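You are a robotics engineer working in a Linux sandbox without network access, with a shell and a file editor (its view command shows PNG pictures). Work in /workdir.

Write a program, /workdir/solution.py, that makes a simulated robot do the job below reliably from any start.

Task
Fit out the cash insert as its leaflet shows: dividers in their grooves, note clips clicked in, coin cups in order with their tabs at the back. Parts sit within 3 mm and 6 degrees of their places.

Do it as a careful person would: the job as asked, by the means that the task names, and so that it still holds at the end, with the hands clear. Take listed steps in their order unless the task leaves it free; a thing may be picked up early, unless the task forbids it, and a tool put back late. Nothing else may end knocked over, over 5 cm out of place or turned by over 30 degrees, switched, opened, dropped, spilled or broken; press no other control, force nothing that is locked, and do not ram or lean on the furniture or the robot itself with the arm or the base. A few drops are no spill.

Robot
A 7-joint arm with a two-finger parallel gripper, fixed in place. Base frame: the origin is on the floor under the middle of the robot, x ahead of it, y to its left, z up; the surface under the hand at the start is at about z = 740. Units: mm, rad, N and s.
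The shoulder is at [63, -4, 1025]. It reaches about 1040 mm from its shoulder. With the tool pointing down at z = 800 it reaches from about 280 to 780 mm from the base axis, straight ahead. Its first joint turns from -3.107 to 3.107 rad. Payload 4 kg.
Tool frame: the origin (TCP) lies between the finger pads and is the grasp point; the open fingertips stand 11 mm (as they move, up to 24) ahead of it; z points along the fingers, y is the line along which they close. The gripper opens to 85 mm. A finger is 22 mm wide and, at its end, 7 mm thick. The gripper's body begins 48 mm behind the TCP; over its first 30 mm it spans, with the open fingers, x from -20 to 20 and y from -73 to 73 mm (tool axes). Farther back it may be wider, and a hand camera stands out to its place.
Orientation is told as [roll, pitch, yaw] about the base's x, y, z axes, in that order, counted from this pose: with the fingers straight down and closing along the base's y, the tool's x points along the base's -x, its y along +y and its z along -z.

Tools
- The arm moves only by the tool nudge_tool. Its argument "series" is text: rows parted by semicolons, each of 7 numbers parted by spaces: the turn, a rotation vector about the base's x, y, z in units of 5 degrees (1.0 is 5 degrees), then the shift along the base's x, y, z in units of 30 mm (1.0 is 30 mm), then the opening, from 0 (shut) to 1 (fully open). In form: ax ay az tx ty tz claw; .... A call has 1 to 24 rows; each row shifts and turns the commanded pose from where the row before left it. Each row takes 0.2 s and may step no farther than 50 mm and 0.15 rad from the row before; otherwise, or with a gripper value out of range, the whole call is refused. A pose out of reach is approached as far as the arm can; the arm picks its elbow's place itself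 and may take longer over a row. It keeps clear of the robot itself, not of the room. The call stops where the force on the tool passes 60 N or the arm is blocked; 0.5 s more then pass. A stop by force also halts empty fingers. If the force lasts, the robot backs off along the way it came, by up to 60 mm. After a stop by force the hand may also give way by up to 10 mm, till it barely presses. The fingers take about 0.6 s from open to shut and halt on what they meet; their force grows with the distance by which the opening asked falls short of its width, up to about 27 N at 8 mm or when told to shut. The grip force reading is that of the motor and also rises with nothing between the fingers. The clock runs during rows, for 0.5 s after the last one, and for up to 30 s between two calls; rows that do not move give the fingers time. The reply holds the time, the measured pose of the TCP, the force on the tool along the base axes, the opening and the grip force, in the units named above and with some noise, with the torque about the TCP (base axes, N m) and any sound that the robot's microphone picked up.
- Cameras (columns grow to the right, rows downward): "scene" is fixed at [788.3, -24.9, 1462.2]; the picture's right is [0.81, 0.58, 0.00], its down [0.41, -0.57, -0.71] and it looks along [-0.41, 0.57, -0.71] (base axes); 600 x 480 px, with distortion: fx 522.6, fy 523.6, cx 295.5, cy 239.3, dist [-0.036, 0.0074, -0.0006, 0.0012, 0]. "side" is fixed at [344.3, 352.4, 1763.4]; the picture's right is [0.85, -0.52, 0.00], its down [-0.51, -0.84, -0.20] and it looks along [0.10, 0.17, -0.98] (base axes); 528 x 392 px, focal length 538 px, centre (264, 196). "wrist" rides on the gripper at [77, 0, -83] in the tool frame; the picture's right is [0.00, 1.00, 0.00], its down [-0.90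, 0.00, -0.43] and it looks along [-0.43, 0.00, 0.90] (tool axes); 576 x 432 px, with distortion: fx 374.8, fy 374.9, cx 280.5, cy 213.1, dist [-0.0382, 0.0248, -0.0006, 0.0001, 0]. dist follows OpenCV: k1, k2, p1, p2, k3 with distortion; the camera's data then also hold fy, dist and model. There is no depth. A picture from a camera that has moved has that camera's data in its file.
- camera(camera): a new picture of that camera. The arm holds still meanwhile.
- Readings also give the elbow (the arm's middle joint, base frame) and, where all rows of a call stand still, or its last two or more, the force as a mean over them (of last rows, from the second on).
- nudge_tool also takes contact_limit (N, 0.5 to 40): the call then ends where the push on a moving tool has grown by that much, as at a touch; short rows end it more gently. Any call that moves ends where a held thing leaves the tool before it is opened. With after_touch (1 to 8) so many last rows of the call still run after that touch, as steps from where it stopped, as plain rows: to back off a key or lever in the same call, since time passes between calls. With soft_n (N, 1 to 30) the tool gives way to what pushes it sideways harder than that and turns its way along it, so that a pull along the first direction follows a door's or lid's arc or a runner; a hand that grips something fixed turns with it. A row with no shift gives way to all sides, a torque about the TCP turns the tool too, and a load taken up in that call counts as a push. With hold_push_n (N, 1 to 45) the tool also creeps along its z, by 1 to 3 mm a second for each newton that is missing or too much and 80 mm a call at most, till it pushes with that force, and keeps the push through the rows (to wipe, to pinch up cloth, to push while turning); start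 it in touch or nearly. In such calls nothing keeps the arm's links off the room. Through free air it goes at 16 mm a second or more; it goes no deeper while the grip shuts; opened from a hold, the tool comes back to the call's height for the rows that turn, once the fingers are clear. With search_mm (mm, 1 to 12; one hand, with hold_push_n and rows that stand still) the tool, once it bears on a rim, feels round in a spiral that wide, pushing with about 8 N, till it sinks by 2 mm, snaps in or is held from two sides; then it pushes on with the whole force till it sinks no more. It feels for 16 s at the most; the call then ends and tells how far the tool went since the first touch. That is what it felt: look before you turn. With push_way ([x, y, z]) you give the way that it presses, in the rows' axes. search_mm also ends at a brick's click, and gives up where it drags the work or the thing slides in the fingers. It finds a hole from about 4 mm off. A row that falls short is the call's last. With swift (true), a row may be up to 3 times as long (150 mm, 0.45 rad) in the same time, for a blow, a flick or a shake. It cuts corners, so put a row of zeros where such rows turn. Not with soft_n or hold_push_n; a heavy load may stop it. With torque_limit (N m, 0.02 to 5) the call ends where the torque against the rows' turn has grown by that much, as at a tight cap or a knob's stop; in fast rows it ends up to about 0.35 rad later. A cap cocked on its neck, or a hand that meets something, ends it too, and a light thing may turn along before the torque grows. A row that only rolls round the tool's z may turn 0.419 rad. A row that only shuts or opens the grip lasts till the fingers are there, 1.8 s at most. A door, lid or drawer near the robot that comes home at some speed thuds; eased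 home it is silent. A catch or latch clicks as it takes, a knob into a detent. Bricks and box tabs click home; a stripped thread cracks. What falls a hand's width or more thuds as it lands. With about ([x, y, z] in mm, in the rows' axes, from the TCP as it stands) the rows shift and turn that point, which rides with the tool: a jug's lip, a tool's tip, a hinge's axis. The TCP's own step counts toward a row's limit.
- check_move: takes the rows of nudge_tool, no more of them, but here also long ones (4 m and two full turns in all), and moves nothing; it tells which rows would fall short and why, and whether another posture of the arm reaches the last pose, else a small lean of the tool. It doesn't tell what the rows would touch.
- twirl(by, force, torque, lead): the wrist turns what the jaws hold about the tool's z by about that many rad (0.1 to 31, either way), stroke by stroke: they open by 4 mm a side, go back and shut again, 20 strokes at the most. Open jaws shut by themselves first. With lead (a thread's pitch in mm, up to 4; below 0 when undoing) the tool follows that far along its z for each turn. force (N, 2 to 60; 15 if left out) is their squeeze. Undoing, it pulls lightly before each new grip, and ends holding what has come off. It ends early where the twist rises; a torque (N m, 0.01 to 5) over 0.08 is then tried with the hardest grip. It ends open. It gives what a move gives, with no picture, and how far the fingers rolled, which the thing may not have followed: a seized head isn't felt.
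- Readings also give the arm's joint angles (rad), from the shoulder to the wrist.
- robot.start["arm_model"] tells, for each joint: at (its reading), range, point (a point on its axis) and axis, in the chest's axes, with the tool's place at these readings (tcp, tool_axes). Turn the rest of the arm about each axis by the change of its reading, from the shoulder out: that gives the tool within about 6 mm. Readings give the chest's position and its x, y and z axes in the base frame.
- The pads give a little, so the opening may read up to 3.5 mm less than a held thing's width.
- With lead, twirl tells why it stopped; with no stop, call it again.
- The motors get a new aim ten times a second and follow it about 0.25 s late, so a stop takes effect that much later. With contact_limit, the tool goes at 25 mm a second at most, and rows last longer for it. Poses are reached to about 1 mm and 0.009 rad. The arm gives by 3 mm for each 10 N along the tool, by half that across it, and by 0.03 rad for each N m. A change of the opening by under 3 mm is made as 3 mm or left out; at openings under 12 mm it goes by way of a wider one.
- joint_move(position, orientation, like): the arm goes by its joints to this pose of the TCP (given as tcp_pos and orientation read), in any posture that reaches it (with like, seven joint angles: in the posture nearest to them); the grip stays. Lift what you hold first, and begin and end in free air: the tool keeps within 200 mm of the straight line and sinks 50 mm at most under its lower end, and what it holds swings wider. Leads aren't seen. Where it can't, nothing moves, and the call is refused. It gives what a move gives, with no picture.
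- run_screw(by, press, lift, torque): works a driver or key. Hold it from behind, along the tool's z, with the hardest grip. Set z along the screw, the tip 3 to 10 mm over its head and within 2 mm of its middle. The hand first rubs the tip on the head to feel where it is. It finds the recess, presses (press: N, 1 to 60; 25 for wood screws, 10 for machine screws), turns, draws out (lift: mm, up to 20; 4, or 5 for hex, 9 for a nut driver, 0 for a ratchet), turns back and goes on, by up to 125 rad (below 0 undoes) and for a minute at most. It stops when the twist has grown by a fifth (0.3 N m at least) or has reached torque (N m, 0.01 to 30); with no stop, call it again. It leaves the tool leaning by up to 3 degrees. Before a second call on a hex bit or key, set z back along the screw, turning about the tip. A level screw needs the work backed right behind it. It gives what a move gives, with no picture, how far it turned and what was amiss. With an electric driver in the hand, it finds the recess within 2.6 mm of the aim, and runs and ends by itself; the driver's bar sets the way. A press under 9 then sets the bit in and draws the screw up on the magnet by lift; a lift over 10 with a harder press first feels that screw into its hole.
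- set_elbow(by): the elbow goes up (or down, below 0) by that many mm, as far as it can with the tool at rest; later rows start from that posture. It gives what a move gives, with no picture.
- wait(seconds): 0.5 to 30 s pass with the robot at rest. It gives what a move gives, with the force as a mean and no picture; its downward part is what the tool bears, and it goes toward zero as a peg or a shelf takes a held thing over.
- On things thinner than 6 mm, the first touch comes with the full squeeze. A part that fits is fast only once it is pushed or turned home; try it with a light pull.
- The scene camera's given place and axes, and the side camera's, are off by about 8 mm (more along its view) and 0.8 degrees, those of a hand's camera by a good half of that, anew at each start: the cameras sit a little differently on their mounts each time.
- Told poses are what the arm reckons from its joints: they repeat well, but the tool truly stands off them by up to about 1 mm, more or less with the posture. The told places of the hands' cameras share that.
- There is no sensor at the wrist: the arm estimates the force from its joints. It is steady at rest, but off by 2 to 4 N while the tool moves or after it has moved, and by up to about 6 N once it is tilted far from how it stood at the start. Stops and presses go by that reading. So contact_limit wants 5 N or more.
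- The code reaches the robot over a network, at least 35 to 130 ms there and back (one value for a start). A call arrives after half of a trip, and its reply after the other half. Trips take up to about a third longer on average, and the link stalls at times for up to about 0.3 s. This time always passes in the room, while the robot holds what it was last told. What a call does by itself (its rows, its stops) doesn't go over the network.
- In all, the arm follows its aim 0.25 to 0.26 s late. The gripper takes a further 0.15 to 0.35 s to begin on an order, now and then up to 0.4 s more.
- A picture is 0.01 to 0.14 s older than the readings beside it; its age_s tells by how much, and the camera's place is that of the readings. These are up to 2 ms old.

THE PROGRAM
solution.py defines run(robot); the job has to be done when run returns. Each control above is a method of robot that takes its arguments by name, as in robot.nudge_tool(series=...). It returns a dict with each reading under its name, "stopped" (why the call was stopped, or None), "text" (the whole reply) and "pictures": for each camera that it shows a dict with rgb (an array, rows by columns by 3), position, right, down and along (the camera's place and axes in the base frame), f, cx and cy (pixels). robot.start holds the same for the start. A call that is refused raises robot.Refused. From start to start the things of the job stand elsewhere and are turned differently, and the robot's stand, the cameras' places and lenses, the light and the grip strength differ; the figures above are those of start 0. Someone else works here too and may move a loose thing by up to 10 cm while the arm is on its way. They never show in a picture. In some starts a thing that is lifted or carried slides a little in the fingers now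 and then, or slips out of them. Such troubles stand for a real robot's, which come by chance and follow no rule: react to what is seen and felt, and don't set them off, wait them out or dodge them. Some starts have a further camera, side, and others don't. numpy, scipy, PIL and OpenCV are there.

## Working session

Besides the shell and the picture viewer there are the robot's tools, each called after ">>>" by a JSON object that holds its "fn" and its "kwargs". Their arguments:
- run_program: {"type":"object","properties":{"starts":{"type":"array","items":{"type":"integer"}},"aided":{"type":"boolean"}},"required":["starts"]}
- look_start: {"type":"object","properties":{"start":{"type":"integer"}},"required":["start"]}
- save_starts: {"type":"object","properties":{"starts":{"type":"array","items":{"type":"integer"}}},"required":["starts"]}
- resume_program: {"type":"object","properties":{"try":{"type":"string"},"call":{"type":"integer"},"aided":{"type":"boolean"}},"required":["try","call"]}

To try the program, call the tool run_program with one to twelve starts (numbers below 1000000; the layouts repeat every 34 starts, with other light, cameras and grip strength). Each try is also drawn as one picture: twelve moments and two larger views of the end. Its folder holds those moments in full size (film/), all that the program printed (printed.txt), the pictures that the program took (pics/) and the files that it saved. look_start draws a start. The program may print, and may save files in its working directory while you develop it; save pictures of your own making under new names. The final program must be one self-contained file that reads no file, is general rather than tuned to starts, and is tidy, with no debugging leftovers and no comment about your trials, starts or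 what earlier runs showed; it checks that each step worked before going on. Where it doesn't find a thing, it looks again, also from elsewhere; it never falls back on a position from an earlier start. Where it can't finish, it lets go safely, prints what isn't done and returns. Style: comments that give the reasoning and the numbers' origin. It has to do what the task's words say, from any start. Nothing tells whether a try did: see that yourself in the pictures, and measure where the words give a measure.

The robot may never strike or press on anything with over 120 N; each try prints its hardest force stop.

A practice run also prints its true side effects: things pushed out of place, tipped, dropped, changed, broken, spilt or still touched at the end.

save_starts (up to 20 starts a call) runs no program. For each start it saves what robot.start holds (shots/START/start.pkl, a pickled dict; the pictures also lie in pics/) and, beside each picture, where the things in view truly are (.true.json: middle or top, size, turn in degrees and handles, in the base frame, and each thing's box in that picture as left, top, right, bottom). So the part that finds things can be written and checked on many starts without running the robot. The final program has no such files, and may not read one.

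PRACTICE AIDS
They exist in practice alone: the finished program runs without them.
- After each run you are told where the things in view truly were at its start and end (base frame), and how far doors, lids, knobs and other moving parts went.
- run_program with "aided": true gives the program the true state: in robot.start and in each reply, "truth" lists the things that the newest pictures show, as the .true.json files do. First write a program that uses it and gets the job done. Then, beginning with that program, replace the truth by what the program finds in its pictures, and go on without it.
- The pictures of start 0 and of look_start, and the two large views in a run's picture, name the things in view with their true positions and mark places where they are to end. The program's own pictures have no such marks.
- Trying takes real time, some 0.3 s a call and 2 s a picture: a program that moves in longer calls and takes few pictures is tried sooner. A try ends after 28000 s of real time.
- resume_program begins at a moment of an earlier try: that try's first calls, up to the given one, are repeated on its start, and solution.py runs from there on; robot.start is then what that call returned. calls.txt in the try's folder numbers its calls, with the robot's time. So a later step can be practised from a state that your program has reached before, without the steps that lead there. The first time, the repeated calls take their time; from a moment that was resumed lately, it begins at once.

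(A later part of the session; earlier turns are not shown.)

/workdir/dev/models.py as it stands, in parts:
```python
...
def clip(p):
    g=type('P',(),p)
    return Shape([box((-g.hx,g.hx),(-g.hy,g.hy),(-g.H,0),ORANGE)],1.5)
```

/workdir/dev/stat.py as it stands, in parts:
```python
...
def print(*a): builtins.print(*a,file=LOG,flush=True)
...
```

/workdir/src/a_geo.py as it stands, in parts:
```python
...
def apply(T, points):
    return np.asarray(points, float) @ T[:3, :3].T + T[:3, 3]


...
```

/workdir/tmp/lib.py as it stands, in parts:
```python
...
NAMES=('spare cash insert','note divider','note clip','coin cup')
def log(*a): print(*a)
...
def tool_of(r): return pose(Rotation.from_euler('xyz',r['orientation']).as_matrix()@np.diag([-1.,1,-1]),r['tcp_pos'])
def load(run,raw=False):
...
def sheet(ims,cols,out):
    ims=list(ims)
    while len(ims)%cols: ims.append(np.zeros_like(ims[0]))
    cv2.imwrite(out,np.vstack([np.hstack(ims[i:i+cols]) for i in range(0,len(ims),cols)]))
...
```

```bash
cd /workdir && for s in 2 16 22 28; do echo "--- $s"; grep 'home?' runs/013_start$s/log.txt | cut -c1-170; done
```

```text
--- 2
  home? divider 1 0.91 [ 0.1 -0.1 -0.1] [0.3 0.3 0.2] TRUE [ 0.5 -0.6  0.6] tilt 0 z 771.0
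  home? divider 2 0.91 [-0.1  0.3  0.2] [ 0.3 -0.2 -0.1] TRUE [ 0.  -0.4  0.2] tilt 0 z 771.0
  home? divider 3 0.92 [-0.2  0.6  0.4] [ 0.3  0.  -0.2] TRUE [ 0.5 -0.4  0.1] tilt 0 z 771.0
  home? note clip 1 0.63 [-0.1  0.5  0.7] [0.3 0.  0.4] TRUE [ 0.   0.1 -0. ] tilt 0 z 774.0
  home? note clip 2 0.63 [-0.1 -2.   1. ] [ 0.7 -0.1  0.1] TRUE [ 0.2  0.2 -0.9] tilt 0 z 774.0
  home? note clip 3 0.64 [-0.2  0.6  1.8] [0.5 0.2 0. ] TRUE [ 0.4 -0.2 -1. ] tilt 0 z 774.0
  home? note clip 4 0.63 [ 0.4 -2.3  0.1] [ 0.4  0.1 -0.7] TRUE [ 0.4  0.1 -0.6] tilt 0 z 774.0
  home? white coin cup 0.81 [ 0.4  1.  -0.1] [0.1 0.3 0. ] TRUE [0.6 0.  0.2] tilt 0 z 771.0
  home? yellow coin cup 0.77 [-1.6  1.   0.3] [ 0.2  0.7 -0.2] TRUE [ 0.3 -0.5  0.3] tilt 0 z 771.0
  home? green coin cup 0.63 [-0.7  0.5 -0. ] [ 0.  -0.3  0. ] TRUE [0.2 0.6 0.6] tilt 0 z 771.0
  home? blue coin cup 0.69 [-0.3  0.6  0. ] [ 0.3 -0.   0. ] TRUE [ 0.  -0.2  0.5] tilt 0 z 771.0
  home? red coin cup 0.72 [-0.4  0.3 -0.4] [ 0.4 -0.9  0.6] TRUE [0.8 0.  0.2] tilt 0 z 771.0
  home? divider 1 0.82 [ 0.2 -0.3  1.3] [0.4 0.1 0.3] TRUE [-0.1  0.2 -0.9] tilt 0 z 771.0
  home? divider 2 0.89 [-0.4  0.3  1.4] [ 0.2 -0.   0. ] TRUE [-0.1 -0.7 -0.9] tilt 0 z 771.0
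  home? divider 3 0.84 [-0.2  1.   1.2] [ 0.3 -0.2 -0.1] TRUE [ 0.4 -0.1 -0.7] tilt 0 z 771.0
  home? note clip 1 0.77 [-0.1 -0.3  1.5] [0.3 0.5 0.5] TRUE [ 0.  -0.1 -1.2] tilt 0 z 774.0
  home? note clip 2 0.74 [ 0.3 -0.4  2.9] [ 0.6 -0.3 -0.3] TRUE [ 0.6 -0.3 -2.3] tilt 0 z 774.0
  home? note clip 3 0.69 [-0.5 -0.4  3. ] [0.6 0.2 0.3] TRUE [ 0.4 -0.5 -2.3] tilt 0 z 774.0
  home? note clip 4 0.75 [-0.  -0.3  1.3] [ 0.1 -0.2 -0.8] TRUE [ 0.4  0.  -0.9] tilt 0 z 774.0
  home? white coin cup 0.77 [1.3 1.8 1.5] [ 0.5 -1.   0.1] TRUE [-0.6 -1.6 -1.3] tilt 0 z 771.0
  home? yellow coin cup 0.77 [-0.5  1.6  1.3] [ 0.4 -0.9  0.1] TRUE [-0.4 -1.5 -1.1] tilt 0 z 771.0
  home? green coin cup 0.73 [-0.9  1.3  0.3] [ 0.8 -0.  -0. ] TRUE [ 0.2 -0.4 -0.1] tilt 0 z 771.0
  home? blue coin cup 0.72 [-0.6  0.6  0.5] [ 0.2  0.3 -0. ] TRUE [ 0.2 -0.7 -0.2] tilt 0 z 771.0
  home? red coin cup 0.72 [-2.   1.5  1.5] [0.7 0.5 0.6] TRUE [ 1.4 -1.4 -1.2] tilt 0 z 771.0
--- 16
  home? divider 1 0.85 [-0.7  0.1  0.6] [-0.2  0.4  0. ] TRUE [ 0.8  0.3 -0.4] tilt 0 z 771.0
  home? divider 2 0.86 [-0.1  0.4  0.4] [-0.2  0.1  0.4] TRUE [ 0.5  0.  -0.1] tilt 0 z 771.0
  home? divider 3 0.86 [-0.  -0.4  0.8] [-0.1  0.2 -0.1] TRUE [ 0.5  0.9 -0.5] tilt 0 z 771.0
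  home? note clip 1 0.72 [0.5 0.4 2.8] [ 0.7  0.  -0.3] TRUE [-0.2  0.2 -1.5] tilt 0 z 774.0
  home? note clip 2 0.74 [ 0.2 -0.1  2.1] [ 0.7 -0.6 -0.4] TRUE [-0.4  0.2 -1.4] tilt 0 z 774.0
  home? note clip 3 0.69 [0.3 0.1 2.4] [ 0.4 -1.  -0.4] TRUE [-0.6  0.2 -1.8] tilt 0 z 774.0
  home? note clip 4 0.7 [-0.4  0.2  2.9] [ 0.6 -0.3 -0.3] TRUE [ 0.1 -0.  -1.7] tilt 0 z 774.0
  home? white coin cup 0.7 [-1.3 -0.3 -0.6] [ 0.3  0.3 -0.3] TRUE [-0.2  0.1  0.4] tilt 0 z 771.0
  home? yellow coin cup 0.77 [-1.2  0.6 -0.2] [ 0.4  0.  -0.2] TRUE [-0.4  0.7  0.2] tilt 0 z 771.0
  home? green coin cup 0.61 [-0.8  0.6  0.4] [ 0.7 -0.4  0.1] TRUE [ 0.   0.4 -0.5] tilt 0 z 771.0
  home? blue coin cup 0.68 [-0.7  1.   0.1] [0.8 0.6 0.1] TRUE [ 0.1  0.7 -0.5] tilt 0 z 771.0
  home? red coin cup 0.72 [-0.5  0.7 -0.5] [ 0.6 -0.1 -0.6] TRUE [-0.1  1.  -0.1] tilt 0 z 771.0
  home? divider 1 0.8 [-0.5  0.1  0.1] [ 0.2 -0.   0.1] TRUE [0.6 0.3 0.3] tilt 0 z 771.0
  home? divider 2 0.86 [-0.1  0.6  0.2] [0.2 0.  0.4] TRUE [0.9 0.4 0.1] tilt 0 z 771.0
  home? divider 3 0.73 [ 0.2 -0.5 -0.1] [ 0.2  0.2 -0.1] TRUE [0.  0.6 0.4] tilt 0 z 771.0
  home? note clip 1 0.81 [-0.5 -0.4  0.5] [ 0.2  0.3 -0.3] TRUE [ 0.4  0.4 -0.1] tilt 0 z 774.0
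  home? note clip 2 0.74 [ 0.5 -0.4  2.3] [ 0.8 -0.9 -0.8] TRUE [-0.4  0.1 -1.5] tilt 0 z 774.0
  home? note clip 3 0.72 [-0.  -0.4  1.8] [ 0.7 -0.3  0.2] TRUE [-0.3 -0.  -1.1] tilt 0 z 774.0
  home? white coin cup 0.69 [-0.7 -0.1  0.1] [ 0.3 -0.6 -0.3] TRUE [-0.6  0.1 -0.2] tilt 0 z 771.0
  home? yellow coin cup 0.67 [-1.4  0.3 -0.8] [ 0.3  0.1 -0.2] TRUE [-0.6  1.   0.7] tilt 0 z 771.0
  home? green coin cup 0.71 [-0.8  0.5 -0.6] [ 0.7 -0.5  0.1] TRUE [-0.3  0.1  0.5] tilt 0 z 771.0
  home? blue coin cup 0.71 [-0.7  0.5 -0.4] [0.2 0.3 0.1] TRUE [-0.4  0.5  0.4] tilt 0 z 771.0
  home? red coin cup 0.7 [-0.8  0.8  0.1] [ 0.4  0.1 -0.4] TRUE [-0.4  0.1 -0.1] tilt 0 z 771.0
--- 22
  home? divider 1 0.93 [ 0.6  0.5 -0.1] [ 0.2 -0.1 -0. ] TRUE [-0.7 -0.4 -0.1] tilt 0 z 771.0
  home? divider 2 0.93 [ 0.4 -0.2  0.3] [ 0.1 -0.1  0. ] TRUE [-0.8 -0.7 -0.5] tilt 0 z 771.0
  home? divider 3 0.92 [0.3 0.  1. ] [ 0.  -0.3 -0.2] TRUE [-0.8 -0.5 -1.5] tilt 0 z 771.0
  home? note clip 1 0.66 [0.2 0.5 1.8] [0.6 0.5 0.1] TRUE [-0.8 -1.3 -1.5] tilt 0 z 774.0
  home? note clip 2 0.67 [0.1 0.3 1.3] [0.4 0.2 1.5] TRUE [-0.8 -0.6 -1. ] tilt 0 z 774.0
  home? note clip 3 0.68 [-0.   0.5  2.1] [0.7 0.3 0.2] TRUE [-0.7 -1.1 -1.5] tilt 0 z 774.0
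  home? note clip 4 0.68 [-1.5  0.9  3.9] [ 0.9 -0.2  0. ] TRUE [-0.7 -1.1 -1.6] tilt 0 z 774.0
  home? white coin cup 0.81 [ 0.4 -0.3 -0.5] [ 0.3 -0.4  0.2] TRUE [-0.6  0.1  0.1] tilt 0 z 771.0
  home? yellow coin cup 0.72 [ 0.  -0.9 -0.1] [ 0.3  0.6 -0.4] TRUE [-0.8 -0.3 -0.3] tilt 0 z 771.0
  home? green coin cup 0.54 [-0.6  0.1  0.4] [ 0.4 -0.1  0.5] TRUE [-0.8 -0.7 -0.6] tilt 0 z 771.0
  home? blue coin cup 0.64 [0.  1.1 0. ] [0.6 0.6 0.2] TRUE [-0.7 -1.  -0.5] tilt 0 z 771.0
  home? red coin cup 0.63 [-0.8  0.6 -0.4] [ 0.3 -2.   0.3] TRUE [-0.3 -0.8 -0.5] tilt 0 z 771.0
  home? divider 1 0.91 [0.6 0.8 0.8] [ 0.2 -0.1 -0. ] TRUE [-1.  -0.1 -1. ] tilt 0 z 771.0
  home? divider 2 0.93 [0.4 0.4 1.1] [-0. -0. -0.] TRUE [-1.1 -1.1 -1.3] tilt 0 z 771.0
  home? divider 3 0.91 [-0.   0.3  1.1] [ 0.3 -0.  -0.2] TRUE [-0.8 -0.8 -1.4] tilt 0 z 771.0
  home? note clip 1 0.69 [-0.1 -0.2  1.1] [0.4 0.2 0. ] TRUE [-0.8 -0.4 -1.1] tilt 0 z 774.0
  home? note clip 2 0.69 [ 0.4 -0.2  2.4] [ 0.8 -0.4  1.2] TRUE [-0.8 -0.5 -2.3] tilt 0 z 774.0
  home? note clip 3 0.75 [-0.1 -0.2  2.1] [ 0.6 -0.3 -0.2] TRUE [-0.4 -1.1 -2.2] tilt 0 z 774.0
  home? white coin cup 0.84 [0.9 0.3 0.8] [ 0.4 -0.8  0.1] TRUE [-1.3 -1.1 -1.1] tilt 0 z 771.0
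  home? yellow coin cup 0.83 [ 0.5 -0.4  0.8] [ 0.3 -0.7 -0.1] TRUE [-0.7 -1.4 -1.1] tilt 0 z 771.0
  home? green coin cup 0.81 [-0.9  0.4  0.2] [0.5 0.6 0.6] TRUE [-0.8 -1.5 -0.7] tilt 0 z 771.0
  home? blue coin cup 0.8 [-0.2  1.2  0.4] [0.3 0.4 0.1] TRUE [-0.8 -0.5 -1. ] tilt 0 z 771.0
  home? red coin cup 0.78 [-2.8  1.8  1.6] [0.6 0.8 0.2] TRUE [ 0.4 -1.9 -2.2] tilt 0 z 771.0
--- 28
  home? divider 1 0.85 [0.1 0.8 0.1] [ 0.2  0.2 -0. ] TRUE [0.8 0.3 0.2] tilt 0 z 771.0
  home? divider 2 0.85 [0.  0.6 0.6] [ 0.2 -0.1  0.2] TRUE [ 1.  -0.4 -0.4] tilt 0 z 771.0
  home? divider 3 0.87 [-0.   0.6  0.2] [ 0.4 -0.   0.1] TRUE [ 0.5 -0.5  0. ] tilt 0 z 771.0
  home? note clip 1 0.71 [ 0.5 -0.4  1.6] [ 0.4 -0.3 -0.5] TRUE [ 0.9  0.1 -1.6] tilt 0 z 774.0
  home? note clip 2 0.7 [ 0.1 -0.1  1.5] [-0.2 -0.1  0.2] TRUE [ 0.9 -1.  -2.1] tilt 0 z 774.0
  home? note clip 3 0.67 [-0.  -0.5  0.9] [-0.9 -0.3 -1. ] TRUE [ 0.2 -0.1 -1.8] tilt 0 z 774.0
  home? note clip 4 0.67 [ 0.6 -0.2  0.9] [ 0.2 -0.7 -0.1] TRUE [ 0.4 -0.5 -1. ] tilt 0 z 774.0
  home? white coin cup 0.73 [0.1 0.8 0. ] [0.1 0.3 0.1] TRUE [ 0.9 -0.5  0.1] tilt 0 z 771.0
  home? yellow coin cup 0.78 [0.1 0.1 0.1] [0.2 0.2 0.1] TRUE [0.9 0.1 0.1] tilt 0 z 771.0
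  home? green coin cup 0.66 [-0.1  0.5 -0.5] [-0.   0.1 -0.4] TRUE [0.4 0.6 0.6] tilt 0 z 771.0
  home? blue coin cup 0.73 [-0.7 -0.4 -0.3] [ 0.1  0.  -0.3] TRUE [0.9 0.  0.5] tilt 0 z 771.0
  home? red coin cup 0.72 [ 0.1  0.6 -0.6] [ 0.2 -0.1 -0.2] TRUE [1.4 0.1 0.5] tilt 0 z 771.0
  home? divider 1 0.72 [-0.3  1.   0.6] [0.1 0.3 0. ] TRUE [ 1.1  0.3 -0.5] tilt 0 z 771.0
  home? divider 2 0.78 [-0.2  1.   0.7] [0.3 0.1 0.2] TRUE [ 1.5 -0.7 -0.5] tilt 0 z 771.0
  home? divider 3 0.73 [0.2 0.9 0.7] [ 0.3 -0.2  0.2] TRUE [ 0.8 -0.9 -0.5] tilt 0 z 771.0
  home? note clip 1 0.77 [-0.1 -0.4  1.1] [ 0.  -1.  -0.2] TRUE [ 1.2  0.3 -1.1] tilt 0 z 774.0
  home? note clip 2 0.75 [ 0.3 -0.5  2.6] [ 0.6 -0.2  0. ] TRUE [ 1.1 -0.7 -2.3] tilt 0 z 774.0
  home? note clip 3 0.72 [-0.6 -0.5  2.9] [ 0.7  1.  -0. ] TRUE [ 0.9 -0.4 -2.4] tilt 0 z 774.0
  home? note clip 4 0.67 [ 0.2 -0.3  1.2] [0.3 0.1 0.5] TRUE [ 0.6 -0.8 -1. ] tilt 0 z 774.0
  home? white coin cup 0.64 [0.6 1.2 0.9] [ 0.4 -0.2  0.4] TRUE [ 0.4 -0.8 -1.1] tilt 0 z 771.0
  home? yellow coin cup 0.66 [0.4 0.2 0.2] [ 0.4 -0.5  0.4] TRUE [ 0.7  0.1 -0.3] tilt 0 z 771.0
  home? green coin cup 0.64 [ 0.   1.  -0.6] [ 0.8 -0.2 -0.2] TRUE [ 0.3 -0.   0.6] tilt 0 z 771.0
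  home? blue coin cup 0.61 [ 0.1 -0.7 -0.7] [ 0.1 -0.1 -0.3] TRUE [ 0.4 -0.1  0.7] tilt 0 z 771.0
  home? red coin cup 0.63 [-0.4  1.1  0.4] [ 0.5  0.3 -0.3] TRUE [ 1.4 -1.1 -0.4] tilt 0 z 771.0
```

```bash
cd /workdir && awk '/== red/{f=1} f' runs/013_start1/log.txt | cut -c1-330 | head -50
```

```text
== red coin cup [114.9 759.1 744. ] [  0. 0.  -40.1]
   #326 t447 [131.9, 779.2, 901.0] F [-1.1, 0.2, 0.4] w 60.0 0.1   
   #327 pic
  approach [114.9 758.7 744. ] [ -0. 0.  -39.8] 0.65 [ 0.22 -0.3   0.  ]
   #328 t448 [132.0, 778.7, 846.5] F [0.4, 2.5, 0.4] w 42.7 0.0   
   #329 pic
  approach [114.5 758.8 744. ] [ -0.1   0.  -39.8] 0.57 [-0.3  -0.18  0.01]
   #330 t449 [131.3, 779.4, 835.3] F [-0.2, 0.1, 0.6] w 42.7 0.0   
   #331 t451 [131.6, 778.1, 801.4] F [0.1, 0.9, 0.3] w 42.7 0.0 {'contact_limit': 10}  
   #332 t453 [131.2, 778.2, 801.7] F [-0.1, 1.0, 0.1] w 34.1 27.5   
   #333 t454 [131.4, 778.6, 826.4] F [0.4, 1.1, -1.4] w 34.1 27.7   
   #334 t455 [131.9, 778.3, 866.5] F [0.5, 0.4, -0.7] w 34.1 27.8   
   #335 t459 [346.8, 397.3, 868.6] F [-1.5, 2.9, 0.3] w 34.1 27.6   
   #336 pic
  in hand [(0.35, ([ 0.1, -0.2, -0.2]), -1.0), (0.31, ([ 1. , -0.7, -3.9]), -0.5)] TRUE [-0.4  0.1  0.1] tilt 0 z 836.0
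   #337 pic
  insert 0.67 [-0.32  0.19  0.04]
   #338 t461 [347.5, 396.7, 845.4] F [0.4, 0.5, -0.1] w 34.1 27.4 {'contact_limit': 10}  
   #339 t461 [347.5, 396.9, 845.8] F [0.4, 0.5, 0.0] w 34.1 27.5   
   #340 pic
  in hand [(0.35, ([ 0.1,  3.4, -8.5]), 4.7), (0.34, ([ -0.4,   3.1, -11.1]), 5.0)] TRUE [-0.   0.5  0.5] tilt 1 z 813.0
   #341 pic
  insert 0.59 [0.27 0.07 0.1 ]
   #342 t462 [349.0, 399.1, 847.8] F [-0.3, 0.7, 0.5] w 34.1 27.6   
   #343 t465 [350.0, 399.5, 807.5] F [1.0, 2.6, 3.8] w 34.1 27.9 {'contact_limit': 10}  
  seated, depth -2.4
   #344 t466 [349.0, 398.3, 806.0] F [-0.5, 0.6, 0.6] w 42.7 0.1   
   #345 t468 [349.0, 398.6, 836.3] F [0.3, 1.3, -1.0] w 42.7 0.1   
   #346 t469 [348.6, 398.8, 886.7] F [0.0, 1.6, 0.5] w 42.7 0.0   
   #347 t471 [330.8, 390.8, 906.0] F [-0.8, 0.2, 0.8] w 42.7 0.0   
   #348 pic
   #349 t474 [343.5, 379.7, 906.1] F [0.0, -0.3, -0.9] w 42.7 0.0   
   #350 pic
  insert 0.64 [-0.41 -0.02  0.39]
  home? red coin cup 0.26 [-1.8 -1.1  3.8] [-0.9  2.  -2.9] TRUE [1.  1.6 7. ] tilt 21 z 782.0
NOT HOME
   #351 t477 [306.5, 563.6, 1008.9] F [-1.3, 0.0, 0.3] w 42.7 0.1   
   #352 pic
   #353 t480 [358.9, 517.4, 1008.8] F [-2.2, 0.2, -0.1] w 42.7 0.0   
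   #354 pic
  insert 0.7 [ 0.14  0.06 -0.12]
  home? divider 1 0.89 [ 0.1 -0.2  0. ] [ 0.5  0.  -0.1] TRUE [-0.2  0.3  0.1] tilt 0 z 771.0
  home? divider 2 0.92 [ 0.1 -0.6  0. ] [ 0.3  0.2 -0. ] TRUE [-0.2 -0.2  0.1] tilt 0 z 771.0
  home? divider 3 0.89 [-0.   0.1  0. ] [0.1 0.1 0. ] TRUE [ 0.  -0.3  0.1] tilt 0 z 771.0
  home? note clip 1 0.83 [-0.3 -0.1  0.4] [0.1 0.1 0. ] TRUE [-0.1 -0.8 -0.3] tilt 0 z 774.0
  home? note clip 2 0.74 [ 0.2 -0.2  1.3] [ 0.2 -0.1 -0.1] TRUE [-0.5 -0.1 -1.2] tilt 0 z 774.0
  home? note clip 3 0.64 [-0.3 -0.3  1.6] [0.5 0.5 0.3] TRUE [-0.2 -0.8 -1.3] tilt 0 z 774.0
  home? note clip 4 0.68 [ 0.6 -0.4  0.1] [ 0.  -0.8 -1.5] TRUE [-1.5  0.  -0.1] tilt 0 z 774.0
  home? white coin cup 0.82 [-0.   0.5 -0.2] [ 0.2 -0.5 -0.8] TRUE [-0.8 -0.9  0. ] tilt 0 z 771.0
  home? yellow coin cup 0.81 [ 0.5  0.6 -0.6] [ 0.4 -0.3  0.4] TRUE [-0.  -0.4  0.4] tilt 0 z 771.0
```

```bash
cd /workdir && cat > tmp/h1.py <<'E'
exec(open('tmp/lib.py').read())
V,sv,rec=load(sys.argv[1])
ims=[]
for n in map(int,sys.argv[2:]):
    ims.append(np.clip(255*(np.clip(V[n].image,0,255)/255)**0.7,0,255).astype(np.uint8)[...,::-1])
sheet(ims,2,'tmp/a.png')
E
python3 tmp/h1.py 013_start1 336 340 348 350
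```

```text
(no output)
```

View /workdir/tmp/a.png

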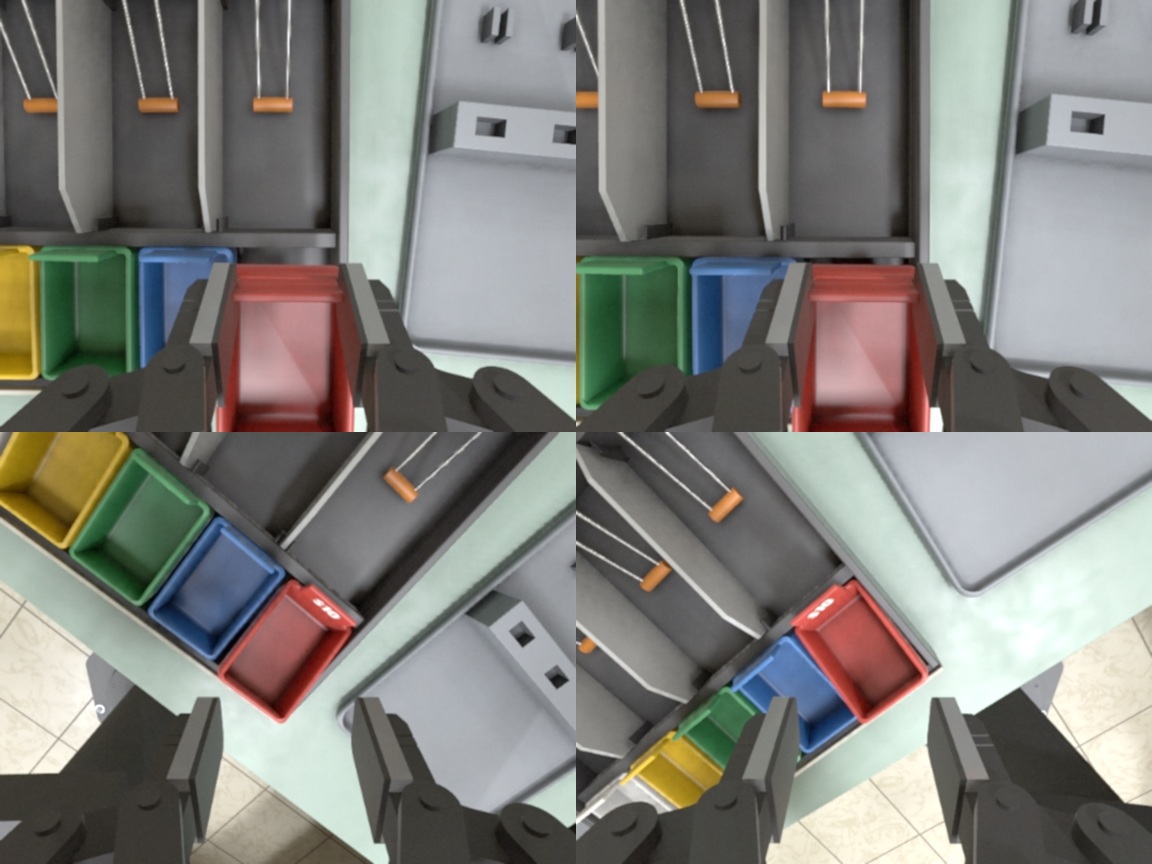

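```bash
cd /workdir && awk '/== divider 1/{f=1} /== divider 2/{f=0} f' runs/013_start28/log.txt | grep -v 'pic$' | cut -c1-250 | sed -n '7,42p'; echo; grep -h 'in hand' runs/013_start*/log.txt | wc -l
```

```text
   #20 t36 [679.0, 346.0, 776.9] F [-0.3, 0.1, -0.1] w 20.0 0.0 {'contact_limit': 10}  
   #21 t37 [679.0, 345.9, 776.8] F [-0.4, 0.1, 0.0] w 2.8 26.6   
   #22 t38 [679.2, 346.0, 802.0] F [1.4, -0.5, -1.7] w 2.8 26.3   
   #23 t40 [679.1, 345.6, 870.6] F [0.0, 0.1, -0.7] w 2.8 25.9   
   #24 t43 [448.1, 608.4, 870.1] F [0.4, -0.4, -1.6] w 2.8 25.7   
  in hand [(0.4, ([-0.3, -0.2,  2.7]), 0.2), (0.38, ([-0.3,  0.2, -0.4]), 0.4), (0.35, ([-0.4,  0.6, -3.9]), 0.7), (0.26, ([ -0.3,   2.3, -24.1]), 1.1), (0.23, ([ -0.2,  -0. , -36.5]), -0.0)] TRUE [ 0.  -0.1 -0.4] tilt 0 z 862.0
  insert 0.78 [-0.03  0.21 -0.  ]
   #27 t46 [448.6, 609.5, 817.4] F [0.9, 0.7, 1.1] w 2.8 25.6 {'contact_limit': 10}  
   #28 t47 [448.5, 609.6, 818.2] F [0.9, 0.6, 1.1] w 2.8 25.8   
  in hand [(0.47, ([-0. , -0. ,  4.9]), 0.4), (0.43, ([-0. ,  0.3,  2.3]), 0.6), (0.37, ([-0.1,  0.7, -0.7]), 0.8), (0.28, ([  0. ,   2.4, -21.5]), 1.1), (0.27, ([  0.2,   0.2, -35.6]), 0.1)] TRUE [ 0.6  0.3 -0.5] tilt 0 z 810.0
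  insert 0.71 [0.38 0.28 0.16]
   #31 t48 [448.2, 608.5, 812.1] F [-0.1, -0.4, -0.1] w 2.8 25.7   
   #32 t49 [448.4, 607.9, 804.4] F [-0.2, -0.5, 0.9] w 2.8 25.4 {'contact_limit': 10}  
   #33 t50 [449.9, 609.0, 803.7] F [-0.5, -0.7, 0.0] w 2.8 26.2 {'contact_limit': 10}  
   #34 t51 [449.6, 609.5, 796.0] F [-1.6, -3.2, 0.8] w 2.8 25.6 {'contact_limit': 10}  
   #35 t52 [449.8, 609.3, 793.0] F [-0.1, -1.1, 0.2] w 2.8 25.7 {'contact_limit': 10}  
   #36 t54 [449.7, 609.3, 778.8] F [-0.5, -0.5, 2.3] w 2.8 25.4 {'contact_limit': 10} stopped in row 6: the force on the tool changed by as much as was asked; the commanded pose now lies on the row's line, as far along as the tool got 
  BLOCKED, depth 4.8
   #37 t56 [448.9, 609.7, 823.5] F [0.4, 0.4, -1.0] w 2.8 25.5   
  in hand [(0.45, ([-0.2, -0.2,  4.8]), 0.4), (0.42, ([-0.2,  0.1,  2.6]), 0.6), (0.35, ([-0.2,  0.5, -0.8]), 0.8), (0.28, ([ -0.1,   2.4, -24.7]), 1.1), (0.25, ([ -0. ,   0.1, -37. ]), 0.0)] TRUE [ 0.4 -0.1  0.2] tilt 1 z 816.0
  insert 0.72 [-0.33 -0.2   0.09]
   #40 t57 [448.4, 608.5, 813.0] F [0.3, 0.3, -0.6] w 2.8 26.4   
   #41 t58 [448.5, 608.4, 803.7] F [1.0, 1.1, 1.0] w 2.8 25.5 {'contact_limit': 10}  
   #42 t59 [449.2, 609.3, 804.6] F [0.8, 0.5, -0.9] w 2.8 25.8 {'contact_limit': 10}  
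   #43 t60 [449.2, 608.9, 794.6] F [0.6, -0.6, -0.2] w 2.8 25.7 {'contact_limit': 10}  
   #44 t61 [449.5, 609.4, 794.5] F [-1.7, -2.8, 0.6] w 2.8 25.7 {'contact_limit': 10}  
   #45 t63 [449.7, 609.6, 778.6] F [-0.1, -1.1, 0.6] w 2.8 25.4 {'contact_limit': 10} stopped in row 7: the force on the tool changed by as much as was asked; the commanded pose now lies on the row's line, as far along as the tool got 
  BLOCKED, depth 4.5
   #46 t65 [449.9, 609.8, 823.9] F [-0.2, -0.1, -0.7] w 2.8 26.0   
  in hand [(0.46, ([-0.2, -0.2,  4.1]), 0.3), (0.41, ([-0.2,  0.1,  1.9]), 0.5), (0.35, ([-0.2,  0.4, -1.4]), 0.7), (0.26, ([ -0.1,   2.4, -25.1]), 1.0), (0.23, ([  0. ,   0.5, -37.1]), 0.0)] TRUE [ 0.5 -0.1 -0.2] tilt 1 z 816.0
  insert 0.72 [ 0.12  0.18 -0.19]
   #49 t66 [448.3, 608.5, 814.5] F [0.2, 0.3, -0.9] w 2.8 25.9   
   #50 t68 [448.6, 608.3, 803.1] F [1.0, -0.1, 1.2] w 2.8 25.5 {'contact_limit': 10}  
   #51 t68 [449.6, 609.3, 805.7] F [0.9, -0.1, -0.7] w 2.8 26.3 {'contact_limit': 10}  
   #52 t70 [449.8, 609.7, 795.1] F [-0.4, -1.0, 0.5] w 2.8 25.6 {'contact_limit': 10}  
   #53 t71 [450.0, 609.3, 794.0] F [0.4, -0.1, -0.3] w 2.8 25.1 {'contact_limit': 10}  

163
```

```bash
cd /workdir && cat > tmp/slides.py <<'E'
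exec(open('tmp/lib.py').read())
# true slide of each held part at each in-hand look
for d in sorted(glob.glob(f'runs/{sys.argv[1]}_start*')):
    rec,sv=pickle.load(open(d+'/log.pkl','rb'))
    parts={p.name:p for p in [k(n) for k,c in ((Divider,3),(Clip,4),(Cup,5)) for n in range(c)]}
    last=None; out=[]
    for h in sv.get('hand',[]):
        p=parts[h['part']]; T=h['T']; tr=[t for t in rec[h['n']][2]['truth'] if t['name'] in NAMES and t['name'].split()[-1] in p.name]
        m=apply(T,p.shape.middle); t=min(tr,key=lambda t:np.linalg.norm(m-t['centre'])); e=((t['centre']-m)@T[:3,:3]).round(1)
        key=(h['part'],round(e[2]/2),t['tilt'])
        if (abs(e[2])>1.8 or abs(e[1])>1.8 or abs(e[0])>1.8 or (t['tilt']>1 and 'clip' not in p.name) or ('clip' in p.name and t['tilt']!=3)) and key!=last: out.append(f"{h['part']} #{h['n']} {e} tilt {t['tilt']}")
        last=key
    print(d[5:],'; '.join(out))
E
python3 tmp/slides.py 013; python3 -c "
import pickle
s=pickle.load(open('/workdir/shots/0/start.pkl','rb')); print(s['arm_model']['range'])"
```

```text
013_start1 note clip 1 #112 [ 0.  -0.3 -0.2] tilt 1; note clip 2 #138 [-0.2 -0.5  0.1] tilt 0; note clip 3 #165 [ 0.2 -0.  -1. ] tilt 1; note clip 3 #169 [-0.1 -0.  -0.4] tilt 0; note clip 4 #191 [-0.4  0.1 -0.3] tilt 0; yellow coin cup #248 [-0.2  0.9 -0.9] tilt 2; yellow coin cup #252 [-0.   0.8 -0.4] tilt 3; yellow coin cup #257 [-0.2  0.5 -0.8] tilt 2
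013_start10 note clip 1 #112 [-0.6 -1.3 -0.2] tilt 0; note clip 1 #116 [-0.4  0.2 -0.3] tilt 1; note clip 2 #139 [ 0.6 -0.5 -0. ] tilt 0; note clip 3 #165 [ 0.5 -1.2  0.5] tilt 1; note clip 4 #192 [ 0.9  0.5 -0.6] tilt 0
013_start16 note clip 1 #114 [ 1.3  0.3 -0.7] tilt 0; note clip 2 #140 [-0.1 -0.1 -0.5] tilt 0; note clip 2 #144 [-0.1  0.2 -0.8] tilt 1; note clip 3 #166 [0.  0.6 0. ] tilt 1; note clip 4 #192 [ 0.6  0.7 -0.5] tilt 1
013_start2 note clip 1 #113 [-0.5 -0.3 -0.5] tilt 1; note clip 2 #139 [ 0.2 -0.7  0.2] tilt 0; note clip 3 #166 [0.1 0.  0.2] tilt 0; note clip 3 #170 [ 0.1 -0.4  0.3] tilt 1; note clip 3 #176 [-0.6 -0.6 -0.7] tilt 0; note clip 3 #180 [ 0.5 -0.9 -0.4] tilt 1; note clip 4 #202 [-0.1 -0.2  0.7] tilt 1; note clip 4 #206 [-0.3 -0.3 -0. ] tilt 0; yellow coin cup #258 [-0.2  0.2  1.1] tilt 2
013_start22 note clip 1 #112 [-1.6 -0.2 -0.7] tilt 1; note clip 1 #116 [-0.6 -0.2 -1.2] tilt 1; note clip 2 #138 [-1.1  0.1 -0.8] tilt 0; note clip 2 #142 [-0.8 -0.2 -0.3] tilt 1; note clip 3 #165 [-0.3 -0.1 -0.5] tilt 0; note clip 3 #169 [ 0.  -0.3 -1. ] tilt 1; note clip 4 #191 [-0.3 -0.2 -0.6] tilt 0; note clip 4 #195 [-0.8 -0.1 -1.2] tilt 0
013_start28 note clip 1 #149 [ 0.4 -0.6 -0.3] tilt 1; note clip 1 #167 [ 1.1 -0.8  0.1] tilt 0; note clip 1 #173 [ 0.9 -0.8  0. ] tilt 1; note clip 2 #208 [ 0.5  0.7 -0.4] tilt 0; note clip 2 #212 [ 0.3 -0.5  0. ] tilt 2; note clip 3 #234 [ 0.6 -0.7 -0.7] tilt 0; note clip 3 #238 [ 1.  -0.5 -0. ] tilt 2; note clip 4 #260 [-0.1 -1.2  0.2] tilt 0
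[[-3.05433, 3.05433], [-2.19911, 2.19911], [-3.05433, 3.05433], [0.03491, 2.53073], [-3.05433, 3.05433], [-2.04204, 2.04204], [-3.05433, 3.05433]]
```

```bash
cd /workdir && cat > tmp/slips.py <<'E'
exec(open('tmp/lib.py').read())
# changes of the held part's true place in the tool frame, while moving freely
for pat in sys.argv[1:]:
  for d in sorted(glob.glob(f'runs/{pat}_start*'),key=lambda d:int(d.split('start')[1])):
    try: rec,sv=pickle.load(open(d+'/log.pkl','rb'))
    except Exception: continue
    held=None; out=[]; grips=0; prev=None
    for n,(name,k,o) in enumerate(rec):
        if name!='nudge_tool' or not o or 'truth' not in o: continue
        shut=float(k['series'].split()[-1])==0
        T=tool_of(o); tr=[t for t in o['truth'] if t['name'] in NAMES[1:]]
        if not shut: held=None; continue
        if held is None:
            if o['grip_width']<1: continue
            t=min(tr,key=lambda t:np.linalg.norm(t['centre']-T[:3,3])); held=t['name']; rel=apply(inv(T),t['centre']); grips+=1; T0=T; n0=n; prev=T; continue
        if held=='gone': continue
        c=[t for t in tr if t['name']==held]
        if not c: continue
        t=min(c,key=lambda t:np.linalg.norm(t['centre']-apply(T,rel))); e=t['centre']-apply(T,rel)
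        if (np.linalg.norm(e)>2.2 or o['grip_width']<1) and 'contact_limit' not in k and 'hold_push_n' not in k and abs(rec[n-1][2].get('wrist_force',[0,0,0])[2])<5:
            out.append(f"{held[5:]}#{n}(+{n-n0}, up {prev[2,3]-T0[2,3]:.0f}->{T[2,3]-T0[2,3]:.0f}, away {np.linalg.norm((T-T0)[:2,3]):.0f}) dz {e[2]:.0f} tilt {t['tilt']}"+(' LOST' if o['grip_width']<1 else ''))
            if o['grip_width']<1: held='gone'
        rel=apply(inv(T),t['centre']); prev=T
    print(d[5:],grips,'; '.join(out))
E
python3 tmp/slips.py 009 010 011 012 013 | cut -c1-600
```

```text
012_start0 12 divider#25(+4, up 70->74, away 363) dz -6 tilt 0; divider#52(+4, up 70->83, away 249) dz -4 tilt 0; cup#313(+4, up 69->72, away 410) dz -1 tilt 4
012_start6 12 cup#282(+1, up 0->25, away 0) dz -3 tilt 5
013_start1 12 
013_start2 12 
013_start10 12 
013_start16 12 
013_start22 12 
013_start28 12 
```

```bash
cd /workdir && ls runs/010_start1 runs/011_start4 runs/009_start3; for d in runs/010_start* runs/011_start*; do echo "$d $(wc -l < $d/printed.txt) $(grep -c . $d/calls.txt)"; done; head -c 1500 runs/010_start1/printed.txt; ls dev
```

```text
runs/009_start3:
calls.txt
film
film.png
pics
printed.txt
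solution.py

runs/010_start1:
calls.txt
film
film.png
log.txt
pics
printed.txt
solution.py

runs/011_start4:
calls.txt
film
film.png
log.txt
pics
printed.txt
solution.py
runs/010_start0 0 224
runs/010_start1 0 226
runs/010_start10 0 230
runs/010_start2 0 240
runs/010_start3 0 224
runs/010_start5 0 224
runs/010_start6 0 224
runs/010_start7 0 224
runs/010_start8 0 224
runs/010_start9 0 224
runs/011_start11 0 14
runs/011_start16 0 14
runs/011_start2 0 21
runs/011_start20 0 14
runs/011_start22 0 24
runs/011_start26 0 14
runs/011_start28 14 34
runs/011_start32 0 14
runs/011_start4 14 26
runs/011_start6 0 14
eng.py
fit_ins.py
mk.py
models.py
offfit.py
stat.py
sweep.py
v1.py
```

```bash
cd /workdir && head -c 1200 runs/010_start1/log.txt; echo; cat dev/stat.py | head -40
```

```text
[1, 3, 4, 5]
== divider 0.2 0.0
   insert 23.9 [277.4, 577.9, 809.6] w 2.9 23.2 stopped in row 10: the force on the tool changed b   INHAND [-0.8  0.  -0.7] tilt 6 at [277.0, 578.0, 802.0]
   open 25.1 [277.5, 578.0, 809.8] w 19.9 0.0    MOVED note divider [277.0, 578.0, 802.0] -42.0 -> [277.0, 579.0, 771.0] -42.0 tilt 0
   end 771.0 0
== divider 0.2 26.5
   end 771.0 0
== divider 0.2 51.8
   lift0 61.8 [626.9, 378.1, 793.8] w 2.9 22.9    INHAND [-3.9 -0.8 16.4] tilt 0 at [627.0, 379.0, 769.0]
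   carry3 68.8 [437.0, 461.3, 863.2] w 2.9 22.9    INHAND [-1.2 -0.   6.3] tilt 1 at [437.0, 462.0, 832.0]
   end 771.0 0
== clip 0.2 76.2
   carry3 91.9 [343.1, 587.2, 890.9] w 24.0 27.7    INHAND [0.4 0.2 4.5] tilt 5 at [324.0, 566.0, 854.0]
   end 774.0 3
== clip 0.2 103.1
   down 110.1 [499.0, 350.3, 813.5] w 30.0 0.1 stopped in row 6: the force on the tool changed by  
   carry4 121.6 [354.8, 615.6, 901.5] w 24.0 28.2    INHAND [0.1 0.5 0.3] tilt 0 at [333.0, 591.0, 860.0]
    128.9 [355.0, 616.0, 823.1] w 24.0 27.5    INHAND [-0.1  0.2 -2.6] tilt 2 at [333.0, 591.0, 784.0]
   open 130.8 [355.0, 616.0, 823.1] w 30.0 0.1    MOVED note clip [333.0, 591.0, 784.0] -42.0 -> [332.0, 591.0, 774
import numpy as np, cv2, pickle
from scipy.spatial.transform import Rotation
np.set_printoptions(suppress=True,linewidth=200,precision=1)
#ENG
import builtins
LOG=open('log.txt','w')
def print(*a): builtins.print(*a,file=LOG,flush=True)
NAMES=('spare cash insert','note divider','note clip','coin cup')
def job(r): return [t for t in r['truth'] if t['name'] in NAMES]
def tip(w): return 24.3-13.3*((w/85)**2*0.75+(w/85)**6*0.25)
DOWN=np.array([[0,1.,0],[1,0,0],[0,0,-1]])
def hand_R(yaw,tilt): return Rz(yaw)@rotvec([tilt,0,0])@DOWN
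def up(T,dz): return pose(T[:3,:3],T[:3,3]+(0,0,dz))
class Arm:
    def __init__(s,robot):
        s.r=robot; s.last=robot.start; s.aim=tool_pose(s.last); s.claw=1.0; s.watch=None
        m=robot.start['arm_model']; s.shoulder=np.array(m['point'][1])+robot.start['chest position']
        s.prev=job(robot.start)
    @property
    def T(s): return tool_pose(s.last)
    def reach(s,T): return np.linalg.norm(apply(T,(0,0,-309.5))-s.shoulder)
    def go(s,*Ts,step=45,width=None,still=1,tag='',**k):
        if width is not None: s.claw=width/85
        rows=[]; A=s.aim
        for T in Ts:
            d=T[:3,3]-A[:3,3]; rv=Rotation.from_matrix(T[:3,:3]@A[:3,:3].T).as_rotvec()
            n=max(1,int(np.ceil(max(np.linalg.norm(d)/step,np.linalg.norm(rv)/0.14))))
            rows+=[[*rv/n/np.radians(5),*d/n/30,s.claw]]*n; A=T
        rows+=[[0]*6+[s.claw]]*still
        for i in range(0,len(rows),24):
            s.last=s.r.nudge_tool(series='; '.join(' '.join('%.4f'%v for v in r) for r in rows[i:i+24]),**k)
            if s.last['stopped']: break
        s.aim=s.T if s.last['stopped'] else A.copy()
        tr=job(s.last); msg=''
        for i,(a,b) in enumerate(zip(s.prev,tr)):
            if i==s.watch:
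                rel=apply(inv(s.T),b['centre'])
                if s.rel is None: s.rel=rel; s.tl=b['tilt']
                if np.linalg.norm(rel-s.rel)>2.5 or abs(b['tilt']-s.tl)>2:
                    msg+=' INHAND %s tilt %d at %s'%(rel-s.rel,b['tilt'],b['centre']); s.rel=rel; s.tl=b['tilt']
```

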